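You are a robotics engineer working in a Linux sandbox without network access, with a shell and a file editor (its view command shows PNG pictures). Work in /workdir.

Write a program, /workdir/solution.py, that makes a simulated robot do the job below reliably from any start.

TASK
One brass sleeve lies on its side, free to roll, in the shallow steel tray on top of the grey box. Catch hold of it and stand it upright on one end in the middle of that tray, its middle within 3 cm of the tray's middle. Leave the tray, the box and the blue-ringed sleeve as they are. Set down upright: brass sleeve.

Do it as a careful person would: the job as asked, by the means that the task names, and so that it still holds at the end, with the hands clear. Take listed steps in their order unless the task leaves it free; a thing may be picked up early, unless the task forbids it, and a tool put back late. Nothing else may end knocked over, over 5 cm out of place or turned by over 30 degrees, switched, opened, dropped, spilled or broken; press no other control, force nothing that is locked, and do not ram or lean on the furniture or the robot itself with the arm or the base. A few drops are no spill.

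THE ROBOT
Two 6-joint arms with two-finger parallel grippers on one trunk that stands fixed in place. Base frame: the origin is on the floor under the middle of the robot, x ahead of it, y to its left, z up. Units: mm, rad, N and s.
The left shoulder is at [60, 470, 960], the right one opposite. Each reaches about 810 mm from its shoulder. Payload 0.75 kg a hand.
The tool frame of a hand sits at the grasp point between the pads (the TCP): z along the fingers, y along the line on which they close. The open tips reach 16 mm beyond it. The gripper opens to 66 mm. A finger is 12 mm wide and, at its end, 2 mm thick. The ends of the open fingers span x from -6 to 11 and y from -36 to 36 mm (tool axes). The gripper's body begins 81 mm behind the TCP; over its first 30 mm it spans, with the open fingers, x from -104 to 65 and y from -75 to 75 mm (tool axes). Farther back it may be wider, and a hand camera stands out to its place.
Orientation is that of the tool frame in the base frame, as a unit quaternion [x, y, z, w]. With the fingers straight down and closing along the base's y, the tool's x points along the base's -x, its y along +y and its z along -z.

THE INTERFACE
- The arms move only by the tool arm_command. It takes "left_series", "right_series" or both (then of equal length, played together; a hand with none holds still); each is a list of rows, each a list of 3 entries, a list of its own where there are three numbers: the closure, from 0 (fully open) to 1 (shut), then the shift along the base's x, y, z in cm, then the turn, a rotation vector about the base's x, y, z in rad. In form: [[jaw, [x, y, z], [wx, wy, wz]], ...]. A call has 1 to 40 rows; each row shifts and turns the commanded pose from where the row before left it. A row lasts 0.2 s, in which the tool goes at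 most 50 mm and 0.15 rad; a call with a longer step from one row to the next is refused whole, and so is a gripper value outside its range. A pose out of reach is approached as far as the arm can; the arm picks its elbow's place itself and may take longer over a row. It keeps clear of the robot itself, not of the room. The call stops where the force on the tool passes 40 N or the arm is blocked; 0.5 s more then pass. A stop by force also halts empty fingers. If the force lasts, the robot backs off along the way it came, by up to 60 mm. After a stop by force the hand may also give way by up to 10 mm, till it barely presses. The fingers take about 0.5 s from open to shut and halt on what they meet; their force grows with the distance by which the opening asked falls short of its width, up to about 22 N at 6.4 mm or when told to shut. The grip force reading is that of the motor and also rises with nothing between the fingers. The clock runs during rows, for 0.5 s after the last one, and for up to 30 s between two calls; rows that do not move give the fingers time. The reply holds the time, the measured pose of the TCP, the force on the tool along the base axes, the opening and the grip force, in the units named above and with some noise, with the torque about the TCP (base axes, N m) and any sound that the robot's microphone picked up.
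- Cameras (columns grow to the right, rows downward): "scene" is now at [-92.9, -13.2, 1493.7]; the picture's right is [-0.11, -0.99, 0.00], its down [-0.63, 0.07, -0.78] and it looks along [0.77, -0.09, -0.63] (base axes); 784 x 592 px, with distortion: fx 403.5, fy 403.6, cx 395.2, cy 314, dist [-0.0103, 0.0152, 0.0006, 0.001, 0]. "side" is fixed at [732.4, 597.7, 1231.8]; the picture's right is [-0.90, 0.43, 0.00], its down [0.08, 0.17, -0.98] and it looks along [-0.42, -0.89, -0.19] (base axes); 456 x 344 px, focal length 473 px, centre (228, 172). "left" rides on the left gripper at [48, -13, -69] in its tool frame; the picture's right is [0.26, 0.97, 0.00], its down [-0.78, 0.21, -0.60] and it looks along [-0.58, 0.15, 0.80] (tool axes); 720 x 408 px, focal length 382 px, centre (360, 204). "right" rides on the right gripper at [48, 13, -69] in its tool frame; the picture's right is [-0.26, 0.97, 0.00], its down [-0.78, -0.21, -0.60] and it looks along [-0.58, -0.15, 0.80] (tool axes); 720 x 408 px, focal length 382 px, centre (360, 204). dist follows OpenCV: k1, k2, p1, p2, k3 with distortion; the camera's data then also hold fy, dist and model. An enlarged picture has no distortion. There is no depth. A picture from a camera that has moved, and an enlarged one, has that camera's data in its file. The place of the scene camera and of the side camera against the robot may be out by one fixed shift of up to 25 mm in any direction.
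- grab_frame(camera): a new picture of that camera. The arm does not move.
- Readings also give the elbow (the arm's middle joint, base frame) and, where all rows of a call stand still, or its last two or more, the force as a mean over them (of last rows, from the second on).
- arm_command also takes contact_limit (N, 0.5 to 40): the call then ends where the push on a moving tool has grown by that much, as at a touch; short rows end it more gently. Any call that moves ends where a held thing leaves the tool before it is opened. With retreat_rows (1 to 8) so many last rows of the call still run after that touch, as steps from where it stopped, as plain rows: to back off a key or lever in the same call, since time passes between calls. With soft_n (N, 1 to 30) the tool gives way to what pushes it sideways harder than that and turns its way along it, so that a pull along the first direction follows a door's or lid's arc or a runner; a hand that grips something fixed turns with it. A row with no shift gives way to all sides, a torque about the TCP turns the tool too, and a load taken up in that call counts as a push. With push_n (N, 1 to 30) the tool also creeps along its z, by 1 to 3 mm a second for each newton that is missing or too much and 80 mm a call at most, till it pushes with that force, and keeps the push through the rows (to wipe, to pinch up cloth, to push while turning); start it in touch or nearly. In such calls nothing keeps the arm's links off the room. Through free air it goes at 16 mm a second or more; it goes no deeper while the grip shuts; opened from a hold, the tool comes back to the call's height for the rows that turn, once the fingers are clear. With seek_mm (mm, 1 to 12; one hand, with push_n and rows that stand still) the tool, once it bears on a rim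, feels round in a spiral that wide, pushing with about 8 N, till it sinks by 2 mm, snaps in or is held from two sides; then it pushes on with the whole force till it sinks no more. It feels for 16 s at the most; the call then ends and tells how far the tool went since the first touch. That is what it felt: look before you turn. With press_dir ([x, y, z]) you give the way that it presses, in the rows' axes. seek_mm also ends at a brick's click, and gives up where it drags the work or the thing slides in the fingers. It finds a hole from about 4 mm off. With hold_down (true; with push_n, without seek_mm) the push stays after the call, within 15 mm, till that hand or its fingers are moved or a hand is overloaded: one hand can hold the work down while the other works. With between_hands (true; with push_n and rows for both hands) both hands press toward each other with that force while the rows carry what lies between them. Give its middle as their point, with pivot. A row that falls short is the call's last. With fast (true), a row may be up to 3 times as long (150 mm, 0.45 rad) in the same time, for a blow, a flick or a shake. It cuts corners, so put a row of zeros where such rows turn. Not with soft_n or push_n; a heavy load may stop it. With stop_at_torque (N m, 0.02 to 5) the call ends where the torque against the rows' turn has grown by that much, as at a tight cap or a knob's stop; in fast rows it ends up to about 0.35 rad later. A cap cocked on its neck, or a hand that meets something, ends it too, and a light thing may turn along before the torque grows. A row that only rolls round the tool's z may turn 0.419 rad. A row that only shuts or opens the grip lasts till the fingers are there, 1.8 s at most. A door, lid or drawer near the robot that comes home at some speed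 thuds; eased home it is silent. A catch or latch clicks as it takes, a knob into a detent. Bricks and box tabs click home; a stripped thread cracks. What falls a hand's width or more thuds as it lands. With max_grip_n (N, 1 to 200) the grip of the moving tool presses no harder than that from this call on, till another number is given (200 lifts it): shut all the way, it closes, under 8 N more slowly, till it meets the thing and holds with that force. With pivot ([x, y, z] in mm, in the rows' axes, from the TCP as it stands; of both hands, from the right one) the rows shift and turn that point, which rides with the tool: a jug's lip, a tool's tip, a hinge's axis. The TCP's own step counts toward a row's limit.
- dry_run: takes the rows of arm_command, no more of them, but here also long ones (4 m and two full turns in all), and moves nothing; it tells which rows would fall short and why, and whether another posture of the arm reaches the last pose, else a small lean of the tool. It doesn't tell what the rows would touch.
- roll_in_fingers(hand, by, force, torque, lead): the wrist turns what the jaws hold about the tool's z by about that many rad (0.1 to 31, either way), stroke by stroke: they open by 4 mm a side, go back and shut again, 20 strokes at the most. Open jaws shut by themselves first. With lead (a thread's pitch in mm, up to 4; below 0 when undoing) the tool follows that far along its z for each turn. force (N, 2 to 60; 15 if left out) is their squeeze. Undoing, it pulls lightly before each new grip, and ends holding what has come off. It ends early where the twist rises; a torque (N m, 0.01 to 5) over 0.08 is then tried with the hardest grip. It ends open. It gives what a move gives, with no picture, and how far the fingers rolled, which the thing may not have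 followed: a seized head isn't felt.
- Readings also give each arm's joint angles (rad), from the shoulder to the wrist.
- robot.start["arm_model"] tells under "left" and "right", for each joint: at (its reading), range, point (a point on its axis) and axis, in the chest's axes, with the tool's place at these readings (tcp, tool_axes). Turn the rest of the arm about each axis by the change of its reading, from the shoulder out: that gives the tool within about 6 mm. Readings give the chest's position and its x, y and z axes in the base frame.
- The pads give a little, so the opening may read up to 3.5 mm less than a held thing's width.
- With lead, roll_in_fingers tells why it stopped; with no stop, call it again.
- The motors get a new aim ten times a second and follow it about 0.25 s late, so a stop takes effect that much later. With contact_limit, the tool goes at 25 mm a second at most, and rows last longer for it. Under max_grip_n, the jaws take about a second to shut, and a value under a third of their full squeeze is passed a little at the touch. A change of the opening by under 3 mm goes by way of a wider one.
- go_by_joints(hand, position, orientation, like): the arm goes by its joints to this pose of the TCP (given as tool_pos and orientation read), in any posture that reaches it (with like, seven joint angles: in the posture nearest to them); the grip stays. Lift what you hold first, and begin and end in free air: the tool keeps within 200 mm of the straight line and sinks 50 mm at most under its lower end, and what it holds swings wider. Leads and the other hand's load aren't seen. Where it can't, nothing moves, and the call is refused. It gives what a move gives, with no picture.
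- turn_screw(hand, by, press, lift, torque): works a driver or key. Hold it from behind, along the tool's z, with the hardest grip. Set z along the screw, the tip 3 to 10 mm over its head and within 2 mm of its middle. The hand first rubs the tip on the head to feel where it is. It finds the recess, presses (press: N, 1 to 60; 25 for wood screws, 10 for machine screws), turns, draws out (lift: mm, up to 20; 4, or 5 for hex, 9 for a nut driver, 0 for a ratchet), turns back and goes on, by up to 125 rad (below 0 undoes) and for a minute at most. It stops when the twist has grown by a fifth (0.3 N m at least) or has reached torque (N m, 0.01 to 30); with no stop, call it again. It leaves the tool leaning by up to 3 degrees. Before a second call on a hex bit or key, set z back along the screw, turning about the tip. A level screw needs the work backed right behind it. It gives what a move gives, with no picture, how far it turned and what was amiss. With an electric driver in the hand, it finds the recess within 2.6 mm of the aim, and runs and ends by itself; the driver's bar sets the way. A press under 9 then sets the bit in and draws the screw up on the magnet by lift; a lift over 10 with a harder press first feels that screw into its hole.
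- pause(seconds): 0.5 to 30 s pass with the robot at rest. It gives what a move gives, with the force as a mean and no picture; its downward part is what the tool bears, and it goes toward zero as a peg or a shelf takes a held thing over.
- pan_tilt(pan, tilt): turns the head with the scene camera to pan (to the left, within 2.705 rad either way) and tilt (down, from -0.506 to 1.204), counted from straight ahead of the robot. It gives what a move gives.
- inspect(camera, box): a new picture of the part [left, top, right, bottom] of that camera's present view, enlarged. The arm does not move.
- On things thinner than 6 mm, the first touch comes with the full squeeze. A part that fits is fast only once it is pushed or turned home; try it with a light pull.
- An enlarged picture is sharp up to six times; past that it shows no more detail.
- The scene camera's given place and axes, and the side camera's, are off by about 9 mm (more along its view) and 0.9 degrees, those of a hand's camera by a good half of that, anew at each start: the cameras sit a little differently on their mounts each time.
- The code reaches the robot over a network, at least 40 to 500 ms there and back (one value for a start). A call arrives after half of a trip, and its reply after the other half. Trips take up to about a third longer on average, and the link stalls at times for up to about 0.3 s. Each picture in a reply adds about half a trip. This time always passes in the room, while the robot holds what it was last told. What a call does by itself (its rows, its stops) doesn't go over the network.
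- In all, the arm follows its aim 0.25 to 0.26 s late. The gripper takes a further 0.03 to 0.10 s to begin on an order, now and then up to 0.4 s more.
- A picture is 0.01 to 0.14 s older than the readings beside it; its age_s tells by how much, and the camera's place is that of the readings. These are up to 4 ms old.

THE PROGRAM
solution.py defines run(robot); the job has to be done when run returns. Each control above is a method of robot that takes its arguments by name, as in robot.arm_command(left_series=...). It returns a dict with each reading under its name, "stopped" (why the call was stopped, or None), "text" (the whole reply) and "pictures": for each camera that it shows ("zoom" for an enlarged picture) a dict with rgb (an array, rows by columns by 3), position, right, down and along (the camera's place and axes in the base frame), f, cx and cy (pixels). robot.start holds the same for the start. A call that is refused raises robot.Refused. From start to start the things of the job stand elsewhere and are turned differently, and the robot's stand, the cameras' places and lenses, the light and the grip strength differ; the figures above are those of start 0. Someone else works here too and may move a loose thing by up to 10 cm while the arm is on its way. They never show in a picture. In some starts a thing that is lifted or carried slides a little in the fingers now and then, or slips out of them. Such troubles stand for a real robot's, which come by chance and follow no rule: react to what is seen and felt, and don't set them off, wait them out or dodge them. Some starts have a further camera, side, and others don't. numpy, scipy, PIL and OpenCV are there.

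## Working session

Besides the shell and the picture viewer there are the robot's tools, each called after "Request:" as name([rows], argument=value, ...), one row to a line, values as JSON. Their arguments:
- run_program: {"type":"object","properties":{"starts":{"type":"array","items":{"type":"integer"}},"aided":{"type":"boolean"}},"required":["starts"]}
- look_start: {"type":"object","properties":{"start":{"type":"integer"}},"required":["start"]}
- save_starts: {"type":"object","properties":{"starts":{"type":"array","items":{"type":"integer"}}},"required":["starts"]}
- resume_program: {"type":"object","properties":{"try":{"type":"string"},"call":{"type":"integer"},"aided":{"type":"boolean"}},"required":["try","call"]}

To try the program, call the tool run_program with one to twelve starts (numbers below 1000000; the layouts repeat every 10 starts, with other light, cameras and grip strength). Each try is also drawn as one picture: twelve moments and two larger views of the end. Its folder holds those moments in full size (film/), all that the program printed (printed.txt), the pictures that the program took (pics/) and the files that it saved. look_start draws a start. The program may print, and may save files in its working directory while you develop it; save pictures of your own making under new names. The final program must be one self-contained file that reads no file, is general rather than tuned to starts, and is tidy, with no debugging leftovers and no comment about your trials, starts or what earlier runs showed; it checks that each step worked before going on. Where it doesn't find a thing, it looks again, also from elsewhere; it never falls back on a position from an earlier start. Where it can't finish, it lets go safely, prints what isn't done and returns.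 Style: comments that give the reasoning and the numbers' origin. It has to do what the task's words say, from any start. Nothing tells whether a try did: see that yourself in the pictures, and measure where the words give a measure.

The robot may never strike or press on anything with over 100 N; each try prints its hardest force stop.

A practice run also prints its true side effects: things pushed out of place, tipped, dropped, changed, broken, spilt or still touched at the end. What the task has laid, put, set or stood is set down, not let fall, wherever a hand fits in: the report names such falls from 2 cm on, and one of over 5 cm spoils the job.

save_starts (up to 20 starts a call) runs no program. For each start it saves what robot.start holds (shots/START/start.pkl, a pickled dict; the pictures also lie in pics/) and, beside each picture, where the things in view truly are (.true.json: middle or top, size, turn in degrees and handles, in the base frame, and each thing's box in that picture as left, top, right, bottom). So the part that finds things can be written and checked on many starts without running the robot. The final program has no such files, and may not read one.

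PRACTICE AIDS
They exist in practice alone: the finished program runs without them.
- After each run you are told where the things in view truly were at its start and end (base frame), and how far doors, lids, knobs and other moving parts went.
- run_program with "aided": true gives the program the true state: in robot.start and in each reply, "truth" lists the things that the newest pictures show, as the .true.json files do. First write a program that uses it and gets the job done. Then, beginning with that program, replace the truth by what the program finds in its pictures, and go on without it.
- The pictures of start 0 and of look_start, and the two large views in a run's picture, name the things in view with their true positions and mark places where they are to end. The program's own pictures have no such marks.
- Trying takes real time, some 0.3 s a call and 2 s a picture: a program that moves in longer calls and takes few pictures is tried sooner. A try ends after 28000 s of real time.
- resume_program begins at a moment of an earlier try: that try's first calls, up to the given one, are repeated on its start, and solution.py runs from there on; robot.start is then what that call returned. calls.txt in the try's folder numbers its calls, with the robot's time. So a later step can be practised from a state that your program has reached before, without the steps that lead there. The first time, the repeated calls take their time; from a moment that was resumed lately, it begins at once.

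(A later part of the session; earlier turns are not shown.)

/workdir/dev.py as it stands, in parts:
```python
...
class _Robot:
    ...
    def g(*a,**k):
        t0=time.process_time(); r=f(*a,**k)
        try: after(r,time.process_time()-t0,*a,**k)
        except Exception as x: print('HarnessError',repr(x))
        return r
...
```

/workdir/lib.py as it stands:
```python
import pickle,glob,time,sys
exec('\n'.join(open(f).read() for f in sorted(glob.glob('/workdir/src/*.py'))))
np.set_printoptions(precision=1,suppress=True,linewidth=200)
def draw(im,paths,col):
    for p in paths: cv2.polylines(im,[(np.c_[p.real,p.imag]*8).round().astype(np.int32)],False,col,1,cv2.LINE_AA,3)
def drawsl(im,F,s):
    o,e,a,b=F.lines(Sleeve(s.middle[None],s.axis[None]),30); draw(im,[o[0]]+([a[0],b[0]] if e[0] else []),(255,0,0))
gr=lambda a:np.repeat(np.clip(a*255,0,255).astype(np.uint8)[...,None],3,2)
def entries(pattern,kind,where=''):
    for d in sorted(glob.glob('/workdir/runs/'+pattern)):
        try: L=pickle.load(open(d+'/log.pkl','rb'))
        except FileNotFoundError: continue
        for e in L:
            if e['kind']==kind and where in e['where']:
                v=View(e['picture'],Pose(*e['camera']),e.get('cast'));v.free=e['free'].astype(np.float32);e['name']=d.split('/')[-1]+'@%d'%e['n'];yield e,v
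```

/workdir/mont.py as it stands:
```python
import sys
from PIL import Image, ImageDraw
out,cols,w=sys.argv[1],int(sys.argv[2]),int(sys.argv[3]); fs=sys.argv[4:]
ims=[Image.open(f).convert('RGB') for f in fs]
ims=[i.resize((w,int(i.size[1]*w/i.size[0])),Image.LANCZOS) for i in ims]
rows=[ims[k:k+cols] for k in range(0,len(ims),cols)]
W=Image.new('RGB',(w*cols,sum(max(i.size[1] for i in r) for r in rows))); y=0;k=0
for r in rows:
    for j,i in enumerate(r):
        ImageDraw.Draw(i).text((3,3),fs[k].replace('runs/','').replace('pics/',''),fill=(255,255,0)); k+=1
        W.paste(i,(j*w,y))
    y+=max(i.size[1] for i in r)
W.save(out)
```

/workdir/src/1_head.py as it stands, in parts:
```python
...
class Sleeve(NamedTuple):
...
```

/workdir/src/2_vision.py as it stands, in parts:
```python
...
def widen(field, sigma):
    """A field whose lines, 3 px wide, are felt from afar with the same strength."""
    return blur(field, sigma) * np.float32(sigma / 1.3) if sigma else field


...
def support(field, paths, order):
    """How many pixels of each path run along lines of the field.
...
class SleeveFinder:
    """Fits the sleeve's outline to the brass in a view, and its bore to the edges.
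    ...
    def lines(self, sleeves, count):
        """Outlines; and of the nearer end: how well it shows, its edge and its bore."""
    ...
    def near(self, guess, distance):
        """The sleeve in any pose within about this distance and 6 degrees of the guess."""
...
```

```bash
cd /workdir && cat src/3_arm.py src/4_plan.py
```

```text
# ------------------------------------------------------------------ moving

SHOULDER, ELBOW, WRIST, ROLL = 1, 2, 4, 5

# Lengths of a row, which lasts 0.2 s.
BRISK, CAREFUL, SLOW = 30.0, 10.0, 4.0

# Where the left hand waits: beside the head camera's view of the bench, and as
# high as the hands start. The right one waits opposite.
PARK_PLACE = np.array([270.0, 290.0, 1140.0])


class Arm:
    """One arm with its hand and camera, steered by its joints.

    The joints are soft and stick, so the aim of each leads it by a little. Every
    move keeps that lead, and the readings tell what is left to correct. The
    shoulder sticks most (0.03 to 0.05 rad, or 2 to 3 cm of height at the hand),
    so the fine moves leave it where it is.
    """

    def __init__(self, robot, side):
        self.robot, self.side = robot, side
        start = robot.start
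        model = {key: np.array(value) for key, value in start["arm_model"][side].items()}
        chest = Pose(np.array(start["chest position"]), np.array(start["chest axes"]).T)
        self.real = np.linalg.norm(model["axis"], axis=1) > 0.5  # One of the seven is a filler.
        self.first_joints = model["at"][self.real]
        self.first_pose = chest.outward(Pose(model["tcp"], model["tool_axes"].T))
        self.pivots = chest.carry(model["point"][self.real])
        self.hinges = model["axis"][self.real] @ chest.axes.T

        upper_arm, forearm = np.diff(self.pivots[[SHOULDER, ELBOW, WRIST]], axis=0)
        self.span = length(upper_arm) + length(forearm)
        self.hand_length = length(self.first_pose.place - self.pivots[WRIST])
        # Elbow and wrist stay 0.25 rad short of straight, where the posture could flip.
        self.low, self.high = model["range"][self.real].T
        self.low[ELBOW] = self.first_joints[ELBOW] - np.arccos(unit(upper_arm) @ unit(forearm)) + 0.25
        self.low[WRIST] = 0.25

        tool = Pose(np.array(start[side + "_tool_pos"]),
                    Rotation.from_quat(start[side + "_orientation"]).as_matrix())
        self.given_mount = self.mount = tool.inward(camera_pose(start["pictures"][side]))
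        self.cast = None
        self.skew = np.eye(3)  # Turns the tool's axes as read into the true ones.
        self.closure, self.parked = 0, False
        self.read(start)
        self.aim, self.lead = self.joints, np.zeros(6)

    def read(self, reply):
        self.joints = np.array(reply[self.side + "_joint angles"])[self.real]
        self.opening = reply[self.side + "_opening"]

    @property
    def pose(self):
        return self.forward(self.joints)

    @property
    def holding(self):
        """Fingers that are told to shut stay apart only while something is between them."""
        return self.closure == 1 and self.opening > 3

    def forward(self, joints):
        place, axes = self.first_pose
        turns = rotation(self.hinges * (joints - self.first_joints)[:, None])
        for pivot, turn in zip(self.pivots[::-1], turns[::-1]):
            place, axes = pivot + turn @ (place - pivot), turn @ axes
        return Pose(place, self.skew @ axes)

    def stretch(self, pose):
        """The share of its span that the arm needs for this pose of the tool."""
        wrist = pose.place - self.hand_length * pose.axes[:, 2] @ self.skew
        return length(wrist - self.pivots[SHOULDER]) / self.span

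    def solve(self, goal, seed, keep_shoulder=False):
        """The joints that come nearest to the goal; its place counts before its slope."""
        free = [joint for joint in range(ROLL) if joint != SHOULDER or not keep_shoulder]
        joints = np.clip(seed, self.low + 1e-3, self.high - 1e-3)

        def miss(values):
            joints[free] = values
            pose = self.forward(joints)
            return np.r_[pose.place - goal.place, 20 * (pose.axes[:, 2] - goal.axes[:, 2])]

        joints[free] = least_squares(miss, joints[free], xtol=1e-4,
                                     bounds=(self.low[free], self.high[free])).x
        joints[ROLL] = 0
        x, y, _ = goal.axes[:, 0] @ self.forward(joints).axes
        joints[ROLL] = np.arctan2(y, x) * np.sign(self.hinges[ROLL] @ self.first_pose.axes[:, 2])
        return np.clip(joints, self.low, self.high)

    def command(self, rows):
        """Play the rows; tell whether all of them ran."""
        for first in range(0, len(rows), 40):
            reply = self.robot.arm_command(**{self.side + "_series": rows[first:first + 40]})
            self.read(reply)
            if reply["stopped"]:
                # After a stop, rows count from where the arm is.
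                self.aim, self.lead = self.joints, np.zeros(6)
                return False
        return True

    def row(self, shift=np.zeros(3), turn=np.zeros(3)):
        return [self.closure, (shift / 10).tolist(), (turn @ self.skew).tolist()]

    def straight_way(self, target):
        """Joints on the way to the target joints that keep the TCP on a straight line."""
        begin, change = self.pose.place, target - self.joints
        shift = self.forward(target).place - begin
        count = int(max(length(shift) / 30, np.abs(change).max() / 0.25)) + 1
        for part in np.arange(1, count) / count:
            seed = self.joints + part * change
            yield self.solve(Pose(begin + part * shift, self.forward(seed).axes), seed,
                             keep_shoulder=self.holding or abs(change[SHOULDER]) < 0.1)
        yield target

    def leg(self, target, pace):
        """Go to these joints. Friction alone can read as 40 N, so a stop is tried twice more."""
        loaded = self.holding
        for _ in range(3):
            aims = [self.aim] + [joints + self.lead for joints in self.straight_way(target)]
            poses = [self.forward(aim) for aim in aims]
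            rows = []
            for before, after in zip(poses, poses[1:]):
                shift, turn = after.place - before.place, rotation_vector(after.axes @ before.axes.T)
                count = int(max(length(shift) / pace, length(turn) / 0.14)) + 1
                rows += [self.row(shift / count, turn / count)] * count
            self.aim, self.parked = aims[-1], False
            arrived = self.command(rows + [self.row()])
            if loaded and not arrived:
                self.set_jaws(1)  # If the stop was for a lost load, the fingers now shut.
            if loaded and not self.holding:
                raise Setback("the sleeve slipped out of the fingers")
            if arrived:
                self.lead = self.aim - self.joints
                return
        raise Setback(f"the {self.side} arm is blocked")

    def travel(self, target, pace):
        """Go to these joints; with a load, in legs of under 45 degrees.

        The arm's sag grows by 15 mm in half a turn of the wrist, enough to scrape
        the sleeve on the floor. Each leg makes up what the one before has lost.
        """
        stops = list(self.straight_way(target))[2:-1:3] if self.holding else []
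        for joints in stops + [target]:
            self.leg(joints, pace)

    def nudge(self, goal, pace):
        self.travel(self.solve(goal, self.joints, keep_shoulder=True), pace)

    def settle(self, goal, pace, tolerance):
        """Nudge the tool till it reads within the tolerance of the goal."""
        for _ in range(6):
            if length(self.pose.place - goal.place) < tolerance:
                return
            self.nudge(goal, pace)
        if length(self.pose.place - goal.place) > tolerance + 5:
            raise Setback(f"the {self.side} hand does not get to its goal")

    def reach(self, goal, pace, tolerance):
        self.travel(self.solve(goal, self.joints), pace)
        self.settle(goal, pace, tolerance)

    def park(self):
        if not self.parked:
            place = PARK_PLACE * [1, np.sign(self.pivots[SHOULDER, 1]), 1]
            self.reach(Pose(place, np.diag([-1.0, 1.0, -1.0])), BRISK, 40)
            self.parked = True

    def set_jaws(self, *closures):
        """Step the jaws through these closures, then give them 0.6 s to come to rest."""
        self.closure = closures[-1]
        self.command([[closure, [0, 0, 0], [0, 0, 0]] for closure in closures] + [self.row()] * 3)

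    def picture(self):
        return self.robot.grab_frame(camera=self.side)["pictures"][self.side]

    def learn_camera(self, picture):
        """Take the camera's true place and its colour cast from a wide view, the fingers open."""
        view = View(picture, self.given_mount)
        shift, share = fit_camera_shift(view)
        self.cast = view.cast
        if share > LEAST_SHARE:
            self.mount = self.given_mount.shifted(shift)

    def view(self, picture, tool):
        """The hand camera's view without the fingers, in a frame where the tool has this pose."""
        view = View(picture, tool.outward(self.mount), self.cast)
        for side in (1, -1):
            view.hide(tool.carry(finger(self.opening, side)))
        return view
# ---------------------------------------------------------------- planning

# The pads take the sleeve this far from its middle, toward the end that is to be
# on top. Its weight (5.5 N) then swivels it toward upright, if at all.
GRIP_OFFSET = 10.0

# Height of the carried sleeve's middle over the tray's floor. Tilted, it reaches
# 43 mm below its middle; the rest is room for the arm's sag. Should it slip, it
# falls less than 4 cm.
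CARRY_HEIGHT = 63.0


def hand_axes(heading, slope, lean=0.0):
    """Fingers along the heading and sloping down, camera on top; then leant about the heading."""
    down = rotation(heading * lean) @ -UP
    z = np.cos(slope) * heading + np.sin(slope) * down
    x = np.sin(slope) * heading - np.cos(slope) * down
    return np.c_[x, np.cross(z, x), z]


class Grip(NamedTuple):
    """How the hand is turned on the sleeve.

    With its camera on top it can stand the sleeve up. With the camera below, its
    bulky housing is out of the tray's way: it can slope less and reach farther.
    """
    heading: np.ndarray
    slope: float
    lean: float
    camera_on_top: bool

    def pose(self, sleeve, standoff=0.0):
        """The tool's pose on this sleeve, or so far back along the way to it."""
        if sleeve.upright:
            heading, place = self.heading, sleeve.middle + GRIP_OFFSET * UP
        else:
            heading = unit(sleeve.axis * LEVEL) * np.sign(sleeve.axis @ self.heading)
            place = sleeve.middle - GRIP_OFFSET * heading
        axes = hand_axes(heading, self.slope, self.lean)
        # Coming in at 60 degrees, the hand clears the rim and keeps the sleeve in sight.
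        way = hand_axes(heading, 60 * DEGREE, self.lean)[:, 2]
        return Pose(place - standoff * way, axes if self.camera_on_top else axes * [-1, -1, 1])


def clearance(pose, tray):
    """How near the hand comes to the tray. All outside the rim counts as being as high as it."""
    points = tray.inward(pose).carry(HAND)
    inside = (RIM_HALF - 2 - np.abs(points[:, :2])).min(axis=1)
    above = points[:, 2] - RIM_HEIGHT
    to_rim = np.where((inside > 0) & (above > 0),
                      np.hypot(inside, above), np.maximum(inside, above))
    return min(to_rim.min(), points[:, 2].min())


def strain(arm, pose, tray):
    """A cost that rises as the hand nears the tray and the arm nears its full span.

    It is 0 with 8 mm and 5 % to spare, and 25 with no room or 1 % to spare. The
    span is taken 25 mm higher up, since the sleeve is to be carried there.
    """
    tight = max(8 - clearance(pose, tray), 0) / 1.6
    stretched = max(arm.stretch(pose.shifted(25 * UP)) - 0.95, 0) / 0.008
    return tight ** 2 + stretched ** 2


def outward_heading(arm, place):
    """The heading that takes the hand farthest: straight away from its shoulder."""
    return unit((place - arm.pivots[SHOULDER]) * LEVEL)


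def easy_heading(arm, place):
    """Away from the robot's middle and a little outward.

    Straight outward with the camera on top, the wrist would be past the end of its roll.
    """
    return unit(unit(place * LEVEL) + 0.4 * outward_heading(arm, place))


def standing_pose(held, tray, heading, tilt=0.0):
    """The tool's pose that stands the held sleeve in the tray's middle, leaning by the tilt."""
    down = held.axis if held.axis[2] > 0 else -held.axis
    ahead = unit(np.array([0, 0, 1]) - down[2] * down)
    across = np.cross(-UP, heading)
    axes = (rotation(across * tilt) @ np.c_[heading, across, -UP]
            @ np.array([ahead, np.cross(down, ahead), down]))
    sleeve = Sleeve(axes @ held.middle, axes @ held.axis)
    return Pose(tray.place - sleeve.middle * LEVEL - sleeve.bottom * UP, axes)


def possible_grips(arm, sleeve):
    slopes = np.arange(27, 64, 3) * DEGREE
    if sleeve.upright:
        swings = rotation(np.outer([-0.7, -0.45, 0.45, 0.7], UP))
        choices = swings @ outward_heading(arm, sleeve.middle), slopes, [0.0], [True]
    else:
        # Leaning by more than 24 degrees, the lower finger would meet the floor.
        leans = np.arange(-24, 25, 3) * DEGREE
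        choices = np.outer([1, -1], unit(sleeve.axis * LEVEL)), slopes, leans, [True, False]
    return itertools.starmap(Grip, itertools.product(*choices))


def grip_cost(arm, grip, tray, sleeve):
    """The strain of taking the sleeve and of setting it down; odd angles count a little."""
    taking = grip.pose(sleeve)
    best_slope = (35 if sleeve.upright else 48) * DEGREE
    oddness = ((grip.slope - best_slope) ** 2 + grip.lean ** 2) / (8 * DEGREE) ** 2
    standing = standing_pose(taking.inward(sleeve), tray, outward_heading(arm, tray.place))
    # A hard stand can be eased by a tilt, and is still better than gripping twice.
    afterwards = min(strain(arm, standing, tray), 25) if grip.camera_on_top else 35
    return strain(arm, taking, tray) + oddness + afterwards


def choose_grip(arms, tray, sleeve):
    """The best arm and grip, of those that fit into the tray and lie within reach."""
    options = [(arm, grip) for arm in arms for grip in possible_grips(arm, sleeve)
               if arm.stretch(grip.pose(sleeve)) < 0.99 and clearance(grip.pose(sleeve), tray) > -1]
    for arm, grip in sorted(options, key=lambda option: grip_cost(*option, tray, sleeve)):
        # The wrist must have some roll left for the corrections on the way.
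        if abs(arm.solve(grip.pose(sleeve), arm.joints)[ROLL]) < arm.high[ROLL] - 0.2:
            return arm, grip
    raise Setback("neither hand can grip the sleeve where it lies")


def choose_stand(arm, tray, held):
    """The tool's pose that holds the sleeve upright over the tray's middle.

    The sleeve is round, so the hand may point any way. It points as nearly
    outward as it can without the shoulder having to turn back under the load.
    """
    outward = outward_heading(arm, tray.place)
    # If the sleeve has swivelled too far to be held upright, it is set down
    # leaning; it rights itself from any tilt under atan(26.7 / 33.5) = 38 degrees.
    tilt = min(np.arange(-50, 51, 2) * DEGREE, key=lambda tilt: (
        (tilt / (5 * DEGREE)) ** 2 + strain(arm, standing_pose(held, tray, outward, tilt), tray)))
    present_side = np.copysign(1, np.cross(outward, arm.pose.axes[:, 2])[2])
    choice, joints = None, arm.joints
    for swing in np.arange(0, 80, 3) * DEGREE:
        pose = standing_pose(held, tray, rotation(present_side * swing * UP) @ outward, tilt)
        pose = pose.shifted((tray.place[2] + CARRY_HEIGHT - pose.outward(held).middle[2]) * UP)
        if choice and arm.stretch(pose) > 0.985:
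            break
        choice, joints = pose, arm.solve(pose, joints)
        if (joints[SHOULDER] > arm.joints[SHOULDER] - 0.005
                and abs(joints[ROLL]) < arm.high[ROLL] - 0.2):
            break
    return choice


def choose_lay(arm, tray):
    """The tool's pose that holds the sleeve, gripped camera below, over an easier place.

    From a slope of 42 degrees on, the camera clears the rim.
    """
    heading = easy_heading(arm, tray.place)
    sleeve = Sleeve(tray.place - 30 * heading + CARRY_HEIGHT * UP, heading)
    return Grip(heading, 42 * DEGREE, 0.0, camera_on_top=False).pose(sleeve)
```

```bash
cd /workdir && cat src/5_job.py; cat build.py dev.py summ.py sh.sh
```

```text
# ----------------------------------------------------------------- the job

# The task allows 30 mm; the head camera tells the sleeve's place in the tray to 4 mm.
ALLOWED_OFFSET = 24.0

# Pan and tilt of the head: at the bench ahead, then nearer, farther and to either side.
HEAD_POSES = (0.0, 0.68), (0.0, 0.95), (0.0, 0.45), (0.5, 0.75), (-0.5, 0.75)

# The stops on the way to the grip: standoff, pace and tolerance. At 75 mm the tips
# are above the sleeve wherever it lies; at 26 mm they are about to pass its flanks,
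# with 6 mm to spare on either side.
APPROACH = (75, BRISK, 8.0), (45, CAREFUL, 4.0), (26, SLOW, 3.0), (2, SLOW, 2.5)

ATTEMPTS = 8


def level(tray):
    """The tray stands level, so the tilt that a camera sees is that camera's error."""
    x = unit(tray.axes[:, 0] * LEVEL)
    return Pose(tray.place, np.c_[x, np.cross(UP, x), UP])


def zoom(robot, wide, place):
    """The head camera's enlarged view of all the tray, if the sleeve at this place is in it."""
    pixel = wide.project(place)
    half = 205 * wide.focal / ((place - wide.camera.place) @ wide.camera.axes[:, 2])
    box = np.array([pixel.real, pixel.imag] * 2) + half * np.array([-1, -0.75, 1, 0.75])
    box = np.clip(box, 0, wide.light.shape[::-1] * 2).astype(int).tolist()
    picture = robot.inspect(camera="scene", box=box)["pictures"]["zoom"]
    return View(picture, camera_pose(picture))


def tray_around(view, place):
    """The best fit of a tray around the brass at this place, and its share.

    The sleeve may lie anywhere in the tray, and the camera's axes are good to a
    degree. Dark flanks make a patch seem smaller, and so up to a quarter farther.
    """
    sight = place - view.camera.place
    shift_doubts = np.array([[45, 0, 0], [0, 50, 0], 50 * unit(sight)])
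    turn_doubts = np.diag([0.012, 0.012, 0.3])
    fits = [fit_tray(view, Pose(anchor - RADIUS * UP, np.eye(3)), anchor, shift_doubts, turn_doubts)
            for anchor in view.camera.place + np.outer([0.76, 0.89, 1.02], sight)]
    return max(fits, key=lambda fit: fit[1])


def survey(robot, arms):
    """The tray and the sleeve by the head camera. Other brass has no tray around it."""
    for pan, tilt in HEAD_POSES:
        robot.pan_tilt(pan=pan, tilt=tilt)
        picture = robot.grab_frame(camera="scene")["pictures"]["scene"]
        wide = View(picture, camera_pose(picture))
        finds = []
        for place in brass_patches(wide):
            # The arms reach 81 cm, and what they can get at lies below the parked hands.
            if place[2] > PARK_PLACE[2] or all(length(place - arm.pivots[SHOULDER]) > 1000
                                               for arm in arms):
                continue
            view = zoom(robot, wide, place)
            tray, share = tray_around(view, place)
            if share > LEAST_SHARE:
                finder = SleeveFinder(view)
                sleeve = finder.in_tray(tray)
                finds.append((min(share, finder.share(sleeve)), tray, sleeve))
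        share, tray, sleeve = max(finds, key=lambda find: find[0], default=(0, None, None))
        if share > LEAST_SHARE:
            return level(tray), level(tray).outward(tray.inward(sleeve))
    raise Setback("the head camera finds no tray with a sleeve in it")


def find_again(view, expected, doubt):
    """The sleeve, if it is still within three doubts (mm) and 15 degrees of where it was."""
    finder = SleeveFinder(view)
    sleeve = finder.near(expected, doubt)
    if (finder.share(sleeve) < LEAST_SHARE or length(sleeve.middle - expected.middle) > 3 * doubt
            or sleeve.axis @ expected.axis < np.cos(15 * DEGREE)):
        raise Setback("the sleeve is no longer where it was")
    return sleeve


def look_over(arm, tray, sleeve):
    """Tray and sleeve as the hand's camera finds them, in terms of this arm's readings.

    From 300 mm off, with the fingers 20 degrees down, the tray shows between
    them. Its level rim also tells how the hand is truly turned.
    """
    axes = hand_axes(easy_heading(arm, tray.place), 20 * DEGREE)
    ahead = axes @ (arm.mount.place + 300 * arm.mount.axes[:, 2])
    target = tray.place + (sleeve.middle - tray.place) * [0, 0.6, 0]
    arm.reach(Pose(target - ahead, axes), BRISK, 15)
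    picture = arm.picture()
    arm.learn_camera(picture)
    view = arm.view(picture, arm.pose)
    # The head camera's place is out by up to 35 mm, and 6 degrees at the hand add 30 mm.
    seen = find_again(view, sleeve, 22)
    # The sleeve settles all about the tray but a turn round its own axis, unless it has rolled.
    turn = rotation(np.cross(sleeve.axis, seen.axis))
    guess = Pose(seen.middle, turn).outward(tray.shifted(-sleeve.middle))
    seen_tray, share = fit_tray(view, guess, seen.middle, np.diag([12, 12, 1.5]),
                                0.01 * np.eye(3) + 0.04 * np.outer(seen.axis, seen.axis))
    # With so good a guess, less of the rim is proof enough.
    if share < 0.7 * LEAST_SHARE:
        raise Setback(f"the {arm.side} hand's camera does not find the tray around the sleeve")
    in_tool = arm.pose.inward(seen_tray), arm.pose.inward(seen)
    arm.skew = tray.axes @ seen_tray.axes.T @ arm.skew
    return [arm.pose.outward(thing) for thing in in_tool]


def take(arm, grip, sleeve):
    """Close in on the sleeve by sight and grip it; return where it lay.

    The hand goes on to the next stop only when a look confirms the one before,
    so it follows a sleeve that rolls. The readings' error changes with the
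    posture, by less and less as the steps get shorter.
    """
    for standoff, pace, tolerance in APPROACH:
        for look in range(6):
            move = arm.settle if look else arm.reach
            move(grip.pose(sleeve, standoff), pace, tolerance)
            view = arm.view(arm.picture(), arm.pose)
            expected, sleeve = sleeve, find_again(view, sleeve, tolerance + 3)
            if length(sleeve.middle - expected.middle) < tolerance:
                break
        else:
            raise Setback("the sleeve does not keep still")
    # The pads meet the sleeve at a closure of 0.19; shut, they press with all their force.
    arm.set_jaws(0.08, 0.16, 0.24, 1)
    # They give by up to 3.5 mm, and the fingers stand wider apart behind their tips.
    if not -6 < arm.opening - 2 * RADIUS < 3:
        arm.set_jaws(0)
        raise Setback("the fingers did not shut on the sleeve's diameter")
    return sleeve


def lift(arm, tray, sleeve):
    """Raise the sleeve. Edging 5 mm toward the middle keeps it from dragging on a wall."""
    rise = tray.place[2] + CARRY_HEIGHT - sleeve.middle[2]
    inward = unit((tray.place - sleeve.middle) * LEVEL)
    arm.settle(arm.pose.shifted(rise * UP + 5 * inward), CAREFUL, 4)


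def look_in_hand(arm, held):
    """How the sleeve sits in the fingers now (tool frame); it may have slid.

    If the picture does not tell, it is taken to sit as before: the fingers
    still feel it, and it is set down by touch.
    """
    finder = SleeveFinder(arm.view(arm.picture(), Pose(np.zeros(3), np.eye(3))))
    seen = finder.in_fingers(held)
    return seen if finder.share(seen) > LEAST_SHARE else held


def carry(arm, goal):
    """Take the sleeve to the goal, sparing the sticky shoulder any small turn."""
    shoulder_turn = arm.solve(goal, arm.joints)[SHOULDER] - arm.joints[SHOULDER]
    arm.travel(arm.solve(goal, arm.joints, keep_shoulder=abs(shoulder_turn) < 0.04), CAREFUL)
    arm.settle(goal, CAREFUL, 4)


def turn_upright(arm, tray, held):
    """Bring the sleeve upright over the tray's middle; return how it is then held."""
    for _ in range(4):
        held = look_in_hand(arm, held)
        goal = choose_stand(arm, tray, held)
        now, wanted = arm.pose.outward(held), goal.outward(held)
        if (length(now.middle - wanted.middle) < 8
                and abs(now.axis @ wanted.axis) > np.cos(5 * DEGREE)):
            break
        carry(arm, goal)
    return held


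def set_down(arm, gap):
    """Lower the sleeve till the tray bears it, about `gap` mm down, and let go.

    Friction drowns the force reading, but the height tells: the hand stops
    sinking. Three steps of 4 mm that gain less than one also take the load's sag
    out of the arm. Well above the floor it takes six, as sticking joints stall
    the hand too. The gap is good to 10 mm; any deeper, the fingers are sliding.
    """
    top, depths = arm.pose, [0.0]
    try:
        while depths[-1] < gap + 12:
            arm.nudge(top.shifted(-(depths[-1] + 4) * UP), SLOW)
            depths.append(top.place[2] - arm.pose.place[2])
            steps = 3 if depths[-1] > gap - 10 else 6
            if len(depths) > steps and depths[-1] < depths[-1 - steps] + 4:
                break
    finally:  # A hand that is blocked on its way down has met the floor as well.
        arm.set_jaws(0.24, 0.16, 0.08, 0)


def handle(arm, grip, tray, sleeve):
    """Stand the sleeve in the tray's middle or, if this grip can't, lay it within easier reach."""
    tray, sleeve = look_over(arm, tray, sleeve)
    sleeve = take(arm, grip, sleeve)
    held = arm.pose.inward(sleeve)
    # Seen from close by, the sleeve gives the floor's height best.
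    floor = sleeve.middle[2] - (HALF_LENGTH if sleeve.upright else RADIUS)
    tray = tray.shifted((floor - tray.place[2]) * UP)
    lift(arm, tray, sleeve)
    if grip.camera_on_top:
        held = turn_upright(arm, tray, held)
    else:
        carry(arm, choose_lay(arm, tray))
    set_down(arm, arm.pose.outward(held).bottom - floor)


def withdraw(arm):
    """Set the sleeve down, if it is still held, and get clear of it: up first, then back."""
    if arm.holding:
        set_down(arm, CARRY_HEIGHT - RADIUS)
    arm.nudge(arm.pose.shifted(25 * UP), CAREFUL)
    arm.reach(arm.pose.shifted(20 * UP - 70 * arm.pose.axes[:, 2]), CAREFUL, 30)
    if arm.closure:
        arm.set_jaws(0)


def run(robot):
    """Look, handle the sleeve and look again, till it is seen to stand with the hands clear."""
    arms = [Arm(robot, side) for side in ("left", "right")]
    for attempts_left in range(ATTEMPTS, -1, -1):
        try:
            for arm in arms:
                arm.park()
            tray, sleeve = survey(robot, arms)
            offset = length((sleeve.middle - tray.place) * LEVEL)
            print(f"The sleeve {'stands' if sleeve.upright else 'lies'} "
                  f"{offset:.0f} mm from the tray's middle.")
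            if sleeve.upright and offset < ALLOWED_OFFSET:
                print("Done.")
                return
            if attempts_left:
                arm, grip = choose_grip(arms, tray, sleeve)
                try:
                    handle(arm, grip, tray, sleeve)
                finally:
                    withdraw(arm)
        except (Setback, robot.Refused) as setback:
            print(f"Setback: {setback}.")
    print("Not done: the sleeve is not seen to stand upright in the tray's middle.")
import sys,glob
parts=[open(f).read().rstrip('\n')+'\n' for f in sorted(glob.glob('src/*.py'))]
text='\n\n'.join(parts)+''.join(open(f).read() for f in sys.argv[1:])
compile(text,'solution.py','exec');open('solution.py','w').write(text);print(len(text.split('\n')),'lines')


# ================= development harness (never part of the final file)
import pickle, sys, time, traceback
np.set_printoptions(precision=1, suppress=True, linewidth=220)
class _Robot:
    def __init__(s, r): s.r=r; s.start=r.start; s.Refused=r.Refused; s.T={}; s.last=r.start; s.n=0; s.note(r.start); s.pics=[]
    def note(s, rep):
        for t in rep.get('truth') or []: s.T[t['name']]=t
    def __getattr__(s, name):
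        def call(**kw):
            rep=getattr(s.r,name)(**kw); s.n+=1; s.note(rep)
            if 'left_tool_pos' in rep: s.last=rep
            return rep
        return call
    def sleeve(s):
        t=s.T.get('brass sleeve')
        if not t: return None
        y,k=np.radians(t['yaw']+90),np.radians(t['tilt'])
        return Sleeve(np.array(t['centre'],float),np.array([np.cos(y)*np.sin(k),np.sin(y)*np.sin(k),np.cos(k)]))
    def tray(s):
        t=s.T.get('blank tray'); return np.array(t['top'],float) if t else np.zeros(3)
_R=None;_LOG=[]
def _where():
    names=[f.name for f in traceback.extract_stack()]
    return '/'.join(n for n in names if n in('park','survey','look_over','take','lift','turn_upright','carry','set_down','withdraw','settle','set_jaws','free_it','roll_clear'))
def _wrap(owner,name,after):
    f=getattr(owner,name) if not isinstance(owner,dict) else owner[name]
    def g(*a,**k):
        t0=time.process_time(); r=f(*a,**k)
        try: after(r,time.process_time()-t0,*a,**k)
        except Exception as x: print('HarnessError',repr(x))
        return r
    if isinstance(owner,dict): owner[name]=g
    else: setattr(owner,name,g)
def _f3(v): return '['+' '.join('%.3f'%x for x in v)+']'
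def _read(r,dt,arm,reply):
    if not hasattr(arm,'aim'): return
    snd=[l for l in reply['text'].split('\n') if 'sound' in l or 'hear' in l]
    print(f"{_R.n:3d} {reply['time']:5.1f} {arm.side[0]} {_where():22s}",arm.pose.place,'miss',arm.pose.place-arm.forward(arm.aim-arm.lead).place,'q',_f3(arm.joints),'lead',(1000*(arm.aim-arm.joints)).round().astype(int),'F%.0f'%length(reply[arm.side+'_ft_force']),'o',arm.opening,reply['stopped'] or '',*snd)
_wrap(Arm,'read',_read)
def _view(r,dt,v,picture,camera,cast=None): v.rgb=np.array(picture['rgb']); v.picture=picture; v.n=_R.n
_wrap(View,'__init__',_view)
def _draw(v,paths,col):
    for p in paths: cv2.polylines(v.rgb,[(np.c_[p.real,p.imag].clip(-9e3,9e3)*8).round().astype(np.int32)],False,col,1,cv2.LINE_AA,3)
    cv2.imwrite('fit_%03d.jpg'%v.n,v.rgb[...,::-1])
def _keep(kind,v,arg,res):
    _LOG.append(dict(kind=kind,n=v.n,where=_where(),picture=v.picture,camera=tuple(v.camera),free=v.free>0,cast=v.cast,arg=arg,res=res,truth=dict(_R.T)))
def _tray(r,dt,v,guess,*d):
    _draw(v,[v.project(r[0].carry(g)) for g in (RIM,FOOT)],(0,255,0)); _keep('tray',v,(tuple(guess),d),(tuple(r[0]),r[1]))
    if r[1]>.29 or 'survey' not in _where(): print(f'    @{v.n} TRAY',r[0].place,'err',r[0].place-_R.tray(),'turn',np.degrees(rotation_vector(r[0].axes)),'share %.2f'%r[1],'%.1fs'%dt)
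_wrap(globals(),'fit_tray',_tray)
_wrap(globals(),'fit_camera_shift',lambda r,dt,v:print('    CAM',r[0],'share %.2f'%r[1]))
_ARM=[None]
_wrap(Arm,'picture',lambda r,dt,arm:_ARM.__setitem__(0,arm))
def _sl(kind):
    def after(s,dt,F,arg,*more):
        o,e,a,b=F.lines(Sleeve(s.middle[None],s.axis[None]),30); _draw(F.view,[o[0]]+([a[0],b[0]] if e[0] else []),(255,0,0)); _keep(kind,F.view,tuple(arg),tuple(s))
        t=_R.sleeve(); x=''
        w=_ARM[0].pose.outward(s) if kind=='in_fingers' else s
        if kind=='in_fingers': x='swivel %.0f'%np.degrees(np.arctan2(s.axis[0],s.axis[2]))
        if kind=='near': x=f'tool {_ARM[0].pose.inward(s).middle} drift {s.middle-arg.middle}'
        if kind=='in_tray': x=f'rel {arg.inward(s).middle}'+(f' relerr {arg.inward(s).middle-(t.middle-_R.tray())}' if t else '')
        print(f'    @{F.view.n} {kind.upper()}',s.middle,'tilt %.0f yaw %.0f'%(w.tilt/DEGREE,(np.degrees(np.arctan2(w.axis[1],w.axis[0]))+90)%180-90),x,'share %.2f'%F.share(s),
              f'TRUE {t.middle-_R.tray()} tilt {t.tilt/DEGREE:.0f} err {w.middle-t.middle}' if t else '','%.1fs'%dt)
    return after
for _k in('in_tray','near','in_fingers'): _wrap(SleeveFinder,_k,_sl(_k))
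_wrap(globals(),'choose_grip',lambda r,dt,arms,tray,sl:print('    GRIP',r[0].side,'' if r[1].camera_on_top else 'BELOW','heading %.0f slope %.0f lean %.0f clear %.1f stretch %.3f'%(np.degrees(np.arctan2(r[1].heading[1],r[1].heading[0])),r[1].slope/DEGREE,r[1].lean/DEGREE,clearance(r[1].pose(sl),tray),r[0].stretch(r[1].pose(sl))),'%.1fs'%dt))
_wrap(globals(),'choose_stand',lambda r,dt,arm,tray,held:print('    STAND',r.place,'heading %.0f slope %.0f tilt %.0f stretch %.3f'%(np.degrees(np.arctan2(r.axes[1,2],r.axes[0,2])),-np.degrees(np.arcsin(r.axes[2,2])),r.outward(held).tilt/DEGREE,arm.stretch(r)),'%.1fs'%dt))
_wrap(globals(),'look_over',lambda r,dt,arm,*a:print('    OVER tray err',r[0].place-_R.tray(),'skew',np.degrees(rotation_vector(arm.skew))))
_run=run
def run(robot):
    global _R
    _R=_Robot(robot)
    try:
        if '_prelude' in globals(): _prelude(_R)
        _run(_R)
    except Exception: traceback.print_exc(file=sys.stdout)
    pickle.dump(_LOG,open('log.pkl','wb'))
    t=_R.sleeve()
    if t: print('END',t.middle-_R.tray(),'tilt',t.tilt/DEGREE)
    print(' '*2000)
import sys,glob,re
for d in sorted(glob.glob(f'runs/{sys.argv[1]}_*'),key=lambda x:int(x.split('start')[1])):
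    L=[re.sub(' +',' ',l).replace('[ ','[').strip() for l in open(d+'/printed.txt')]
    out=[];sh={}
    for l in L:
        m=re.search(r'(TRAY|IN_TRAY|NEAR|IN_FINGERS|CAM) .*share ([-\d.]+)',l)
        if m: sh.setdefault(m[1],[]).append(float(m[2]))
        if l.startswith('GRIP'): out.append(l[5:-5])
        if 'IN_TRAY' in l and 'TRUE' in l: out.append('@'+re.search(r'TRUE (\[.*?\])',l)[1]+re.search(r'tilt \S+ yaw \S+',l)[0])
        if 0 and l.startswith('OVER'): out.append(l[10:])
        if 'IN_FINGERS' in l: out.append('H'+re.search(r'\[.*?\]',l)[0]+re.search(r'swivel (\S+)',l)[1]+(' t'+re.search(r'TRUE.*tilt (\d+)',l)[1] if 'TRUE' in l else ''))
        if re.match('Setback|Done|Not done|END|Traceback|\\w*Error|PRELUDE',l): out.append(l.replace(" from the tray's middle",'').replace('the sleeve ',''))
        m=re.match(r'(\d+) [\d.]+ [lr] (\S+) .* o [-\d.]+ (\S.*)',l)
        if m: out.append(f'!{m[1]} {m[2]} {m[3][:60]}')
    print(d[5:],' | '.join(out),'| min shares',*['%.2f'%min(sh.get(k,[9])) for k in('TRAY','IN_TRAY','CAM','NEAR','IN_FINGERS')],'looks',len(sh.get('NEAR',[])))
#!/bin/bash
# sh.sh file from to
grep -v "TRAY.*share 0.[012]" $1 | sed 's/  */ /g; s/\[ /[/g; s/ q \[.*lead \[[^]]*\]//; s/ [0-9.]*s$//' | cut -c1-${4:-170} | sed -n $2,$3p
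```

```bash
cd /workdir && cat t_fit.py ed.py f_move.py f_cfg.py f_slip.py
```

```text
from lib import *
import os
os.makedirs('pics/f',exist_ok=True)
kind=sys.argv[1]; sh=[]
for e,v in entries(sys.argv[2],kind):
    F=SleeveFinder(v); old=Sleeve(*e['res'])
    if kind=='near':
        g=Sleeve(*e['arg']); s=F.near(g,22 if 'look_over' in e['where'] else 8)
    elif kind=='in_fingers': s=F.in_fingers(Sleeve(*e['arg']))
    else: s=F.in_tray(Pose(*e['arg']))
    d=length(s.middle-old.middle); a=np.degrees(np.arccos(min(abs(s.axis@old.axis),1))); sh.append(F.share(s))
    if d>3 or a>4 or sh[-1]<.38:
        t=np.array(e['truth']['brass sleeve']['centre'])
        print(e['name'],'d %.0f a %.0f share %.2f (old %.2f)'%(d,a,sh[-1],F.share(old)),*((old.middle-t,s.middle-t) if kind!='in_fingers' else (old.middle,s.middle)))
        im=np.array(e['picture']['rgb']); drawsl(im,F,s); cv2.imwrite('pics/f/%s_%s.jpg'%(kind,e['name']),im[...,::-1])
print(kind,len(sh),np.percentile(sh,[0,2,10,50,90]).round(2).tolist())
import re
def sub(f,a,b):
    f=[g for g in __import__('glob').glob('/workdir/src/*.py') if f in g][0] if not f.endswith('.py') else f
    s=open(f).read(); assert s.count(a)==1,(f,a,s.count(a)); open(f,'w').write(s.replace(a,b))
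def func(f,name,new):
    """replace a top-level def"""
    f=[g for g in __import__('glob').glob('/workdir/src/*.py') if f in g][0]
    s=open(f).read(); m=re.search(r'^def %s\(.*?(?=^\n\n\S|\Z)'%name,s,re.S|re.M); assert m,name
    open(f,'w').write(s[:m.start()]+new.strip('\n')+'\n'+s[m.end():])

def _prelude(R):
    rnd=np.random.default_rng(SEED+int(sum(R.start['left_tool_pos'])*10+R.start['pictures']['scene']['f']*100))
    arms=[Arm(R,s) for s in('left','right')]
    out=sys.stdout; sys.stdout=open('prelude.txt','w')
    try:
        for a in arms: a.park()
        tray,sl=survey(R,arms); arm,grip=choose_grip(arms,tray,sl); tray,sl=look_over(arm,tray,sl); sl=take(arm,grip,sl)
        tray=tray.shifted((sl.middle[2]-RADIUS-tray.place[2])*UP); held=arm.pose.inward(sl)
        upright=rnd.uniform()<P_UP
        lift(arm,tray,sl)
        if upright: held=turn_upright(arm,tray,held)
        for _ in range(5000):
            turn=rotation(rnd.uniform(-1,1)*(0.4 if upright else 1.7)*UP); P=Pose(arm.pose.place,turn@arm.pose.axes); s=P.outward(held); a=s.axis
            lim=RIM_HALF-8-(RADIUS if upright else HALF_LENGTH*np.abs(a[:2])+RADIUS*np.abs(a[1::-1]))
            f=rnd.uniform(-1.3,1.3,2).clip(-1,1)
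            P=P.shifted((tray.place+np.r_[f*lim,0]-s.middle)*LEVEL); gap=s.bottom-tray.place[2]
            if arm.stretch(P)<0.985 and clearance(P.shifted(-gap*UP),tray)>6 and np.abs(f).max()>.5: break
        arm.reach(P,CAREFUL,4); set_down(arm,gap)
    except Setback as x: print('PRELUDE',x,file=out)
    finally: withdraw(arm); arm.park(); sys.stdout=out
    print('PRELUDE ok')
    R.start={**R.start,**{k:R.last[k] for k in('left_joint angles','right_joint angles')}}
SEED=0;P_UP=0.25

def _prelude(R):
    rnd=np.random.default_rng(int(sum(R.start['left_tool_pos'])*10+R.start['pictures']['scene']['f']*100))
    real=R.r.arm_command; state={'s':0}; part=rnd.uniform(0.0,0.85)
    def arm_command(**kw):
        key=[k for k in kw if 'series' in k][0]; rows=kw[key]; R.n+=1
        if state['s']==0 and 'carry' in _where() and len(rows)>12:
            k=max(int(part*len(rows)),1); state['s']=1
            real(**{key:rows[:k]}); rep=real(**{key:rows[k:]},max_grip_n=1)
            R.note(R.r.grab_frame(camera='scene')); t=R.sleeve()
            print('PRELUDE slip at %.2f'%part,rep['stopped'],rep[key[:-6]+'opening'],t.middle-R.tray(),t.axis)
        elif state['s']==1:
            state['s']=2; rep=real(**kw,max_grip_n=200)
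        else: rep=real(**kw)
        R.note(rep); return rep
    R.arm_command=arm_command
```

```bash
cd /workdir && cat lib.py; python build.py; rm -rf pics/f; time python t_fit.py near '015*' 2>&1 | tail -30
```

```text
import pickle,glob,time,sys
exec('\n'.join(open(f).read() for f in sorted(glob.glob('/workdir/src/*.py'))))
np.set_printoptions(precision=1,suppress=True,linewidth=200)
def draw(im,paths,col):
    for p in paths: cv2.polylines(im,[(np.c_[p.real,p.imag]*8).round().astype(np.int32)],False,col,1,cv2.LINE_AA,3)
def drawsl(im,F,s):
    o,e,a,b=F.lines(Sleeve(s.middle[None],s.axis[None]),30); draw(im,[o[0]]+([a[0],b[0]] if e[0] else []),(255,0,0))
gr=lambda a:np.repeat(np.clip(a*255,0,255).astype(np.uint8)[...,None],3,2)
def entries(pattern,kind,where=''):
    for d in sorted(glob.glob('/workdir/runs/'+pattern)):
        try: L=pickle.load(open(d+'/log.pkl','rb'))
        except FileNotFoundError: continue
        for e in L:
            if e['kind']==kind and where in e['where']:
                v=View(e['picture'],Pose(*e['camera']),e.get('cast'));v.free=e['free'].astype(np.float32);e['name']=d.split('/')[-1]+'@%d'%e['n'];yield e,v
1083 lines
015_start10@59 d 18 a 3 share 0.36 (old 0.46) [ -0.9  -5.9 -25.5] [-6.7 -0.3 -9.1]
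015_start10@63 d 5 a 9 share 0.35 (old 0.47) [-0.1 -6.4 -6.4] [ 1.8 -2.2 -5.8]
015_start10@65 d 18 a 4 share 0.33 (old 0.41) [ 2.7 -8.5 -9.2] [6.3 0.9 5.9]
015_start10@68 d 14 a 4 share 0.46 (old 0.41) [-1.7 -1.9 -6.1] [3.9 3.5 6.1]
015_start10@71 d 14 a 4 share 0.49 (old 0.44) [-1.7 -4.5 -4.9] [3.1 2.4 6.7]
015_start10@74 d 11 a 6 share 0.54 (old 0.38) [-2.1  1.2 -4.3] [1.9 3.8 5.9]
015_start10@76 d 12 a 4 share 0.58 (old 0.39) [-1.1 -0.2 -4.9] [3.3 4.2 5.6]
015_start10@79 d 3 a 5 share 0.43 (old 0.39) [-0.7  3.4  3.8] [1.2 4.7 5. ]
015_start29@54 d 1 a 4 share 0.64 (old 0.64) [-1.6  7.4 -0.9] [-1.4  7.8 -0.3]
015_start34@94 d 9 a 6 share 0.33 (old 0.57) [  4.9   5.9 -17.3] [ 2.9  6.7 -8.5]
015_start34@98 d 0 a 0 share 0.37 (old 0.37) [-3.7  4.2 -3.8] [-3.6  4.3 -3.6]
015_start34@100 d 18 a 6 share 0.33 (old 0.48) [ -9.1   0.7 -20.6] [-6.1  5.3 -3.6]
015_start34@102 d 15 a 6 share 0.34 (old 0.41) [ -7.5   0.5 -19.4] [-5.2  4.6 -4.7]
015_start34@105 d 11 a 5 share 0.40 (old 0.39) [ -4.7   1.9 -12.4] [-1.8  4.4 -2.3]
015_start34@108 d 12 a 10 share 0.40 (old 0.39) [ -4.6   3.6 -15.7] [-3.4  4.4 -3.5]
015_start34@111 d 8 a 9 share 0.46 (old 0.36) [-4.6  5.  -9.6] [-1.3  4.2 -2.6]
015_start34@114 d 9 a 8 share 0.41 (old 0.37) [ -6.    3.7 -12.2] [-2.1  3.8 -3.8]
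015_start34@115 d 11 a 6 share 0.44 (old 0.38) [ -7.7   1.7 -12.8] [-2.   3.7 -4. ]
015_start34@120 d 15 a 2 share 0.49 (old 0.48) [ -0.9  -1.7 -18.6] [-0.3  3.6 -4.4]
015_start34@125 d 14 a 8 share 0.28 (old 0.44) [ -0.1  -2.  -14.4] [ 0.1  4.7 -2.5]
015_start34@127 d 14 a 2 share 0.39 (old 0.48) [ -0.3  -1.3 -16. ] [ 1.8  3.4 -3. ]
015_start36@57 d 0 a 0 share 0.37 (old 0.38) [ 3.1 -1.7 -6.2] [ 3.  -1.8 -6.4]
near 117 [0.28, 0.33, 0.4, 0.61, 0.68]
real	0m59.864s
user	0m59.665s
sys	0m0.328s
```

```bash
cd /workdir && python mont.py pics/m.png 3 520 pics/f/near_015_start10@59.jpg pics/f/near_015_start10@65.jpg pics/f/near_015_start10@79.jpg pics/f/near_015_start34@94.jpg pics/f/near_015_start34@125.jpg pics/f/near_015_start36@57.jpg
cat > t_sh.py <<'E'
from lib import *
for e,v in entries('015_start[13][04]','near'):
    F=SleeveFinder(v); g=Sleeve(*e['arg'])
    if not g.upright: continue
    s=F.near(g,22 if 'look_over' in e['where'] else 8)
    o,es,ee,b=F.lines(Sleeve(s.middle[None],s.axis[None]),40)
    vis=lambda l:max(support(v.free,l,0)[0],np.abs(np.diff(l)).sum()/3)
    B=widen(F.borders,2.5);E=widen(F.edges,2.5)
    print(e['name'],'es %.2f'%es[0],'outline B %.2f E %.2f | bore B %.2f E %.2f | edge E %.2f'%(support(B,o,1)[0]/vis(o),support(E,o,2)[0]/vis(o),support(B,b,1)[0]/vis(b),support(E,b,2)[0]/vis(b),support(E,ee,2)[0]/vis(ee)))
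E
python t_sh.py
```

```text
015_start10@59 es 1.00 outline B 0.36 E 0.38 | bore B 0.58 E 0.57 | edge E 0.52
015_start10@63 es 1.00 outline B 0.35 E 0.29 | bore B 0.08 E 0.12 | edge E 0.30
015_start10@65 es 1.00 outline B 0.33 E 0.30 | bore B 0.45 E 0.59 | edge E 0.40
015_start10@68 es 1.00 outline B 0.46 E 0.39 | bore B 0.38 E 0.56 | edge E 0.30
015_start10@71 es 1.00 outline B 0.49 E 0.35 | bore B 0.38 E 0.56 | edge E 0.27
015_start10@74 es 1.00 outline B 0.54 E 0.32 | bore B 0.35 E 0.51 | edge E 0.00
015_start10@76 es 1.00 outline B 0.58 E 0.37 | bore B 0.34 E 0.53 | edge E 0.23
015_start10@79 es 1.00 outline B 0.43 E 0.19 | bore B 0.41 E 0.51 | edge E 0.00
015_start10@82 es 1.00 outline B 0.56 E 0.30 | bore B 0.30 E 0.52 | edge E 0.00
015_start34@94 es 1.00 outline B 0.33 E 0.29 | bore B 1.01 E 0.57 | edge E 0.44
015_start34@98 es 1.00 outline B 0.37 E 0.37 | bore B 0.84 E 0.60 | edge E 0.48
015_start34@100 es 1.00 outline B 0.33 E 0.37 | bore B 0.59 E 0.62 | edge E 0.46
015_start34@102 es 1.00 outline B 0.34 E 0.35 | bore B 0.63 E 0.61 | edge E 0.43
015_start34@105 es 1.00 outline B 0.40 E 0.37 | bore B 0.57 E 0.62 | edge E 0.32
015_start34@108 es 1.00 outline B 0.40 E 0.36 | bore B 0.55 E 0.61 | edge E 0.28
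015_start34@111 es 1.00 outline B 0.46 E 0.35 | bore B 0.56 E 0.58 | edge E 0.23
015_start34@114 es 1.00 outline B 0.41 E 0.34 | bore B 0.58 E 0.57 | edge E 0.23
015_start34@115 es 1.00 outline B 0.44 E 0.35 | bore B 0.56 E 0.58 | edge E 0.23
015_start34@120 es 1.00 outline B 0.49 E 0.21 | bore B 0.53 E 0.55 | edge E 0.00
015_start34@125 es 1.00 outline B 0.28 E 0.15 | bore B 0.49 E 0.45 | edge E nan
015_start34@127 es 1.00 outline B 0.39 E 0.15 | bore B 0.57 E 0.56 | edge E 0.00/workdir/t_sh.py:9: RuntimeWarning: invalid value encountered in scalar divide
  print(e['name'],'es %.2f'%es[0],'outline B %.2f E %.2f | bore B %.2f E %.2f | edge E %.2f'%(support(B,o,1)[0]/vis(o),support(E,o,2)[0]/vis(o),support(B,b,1)[0]/vis(b),support(E,b,2)[0]/vis(b),support(E,ee,2)[0]/vis(ee)))
```

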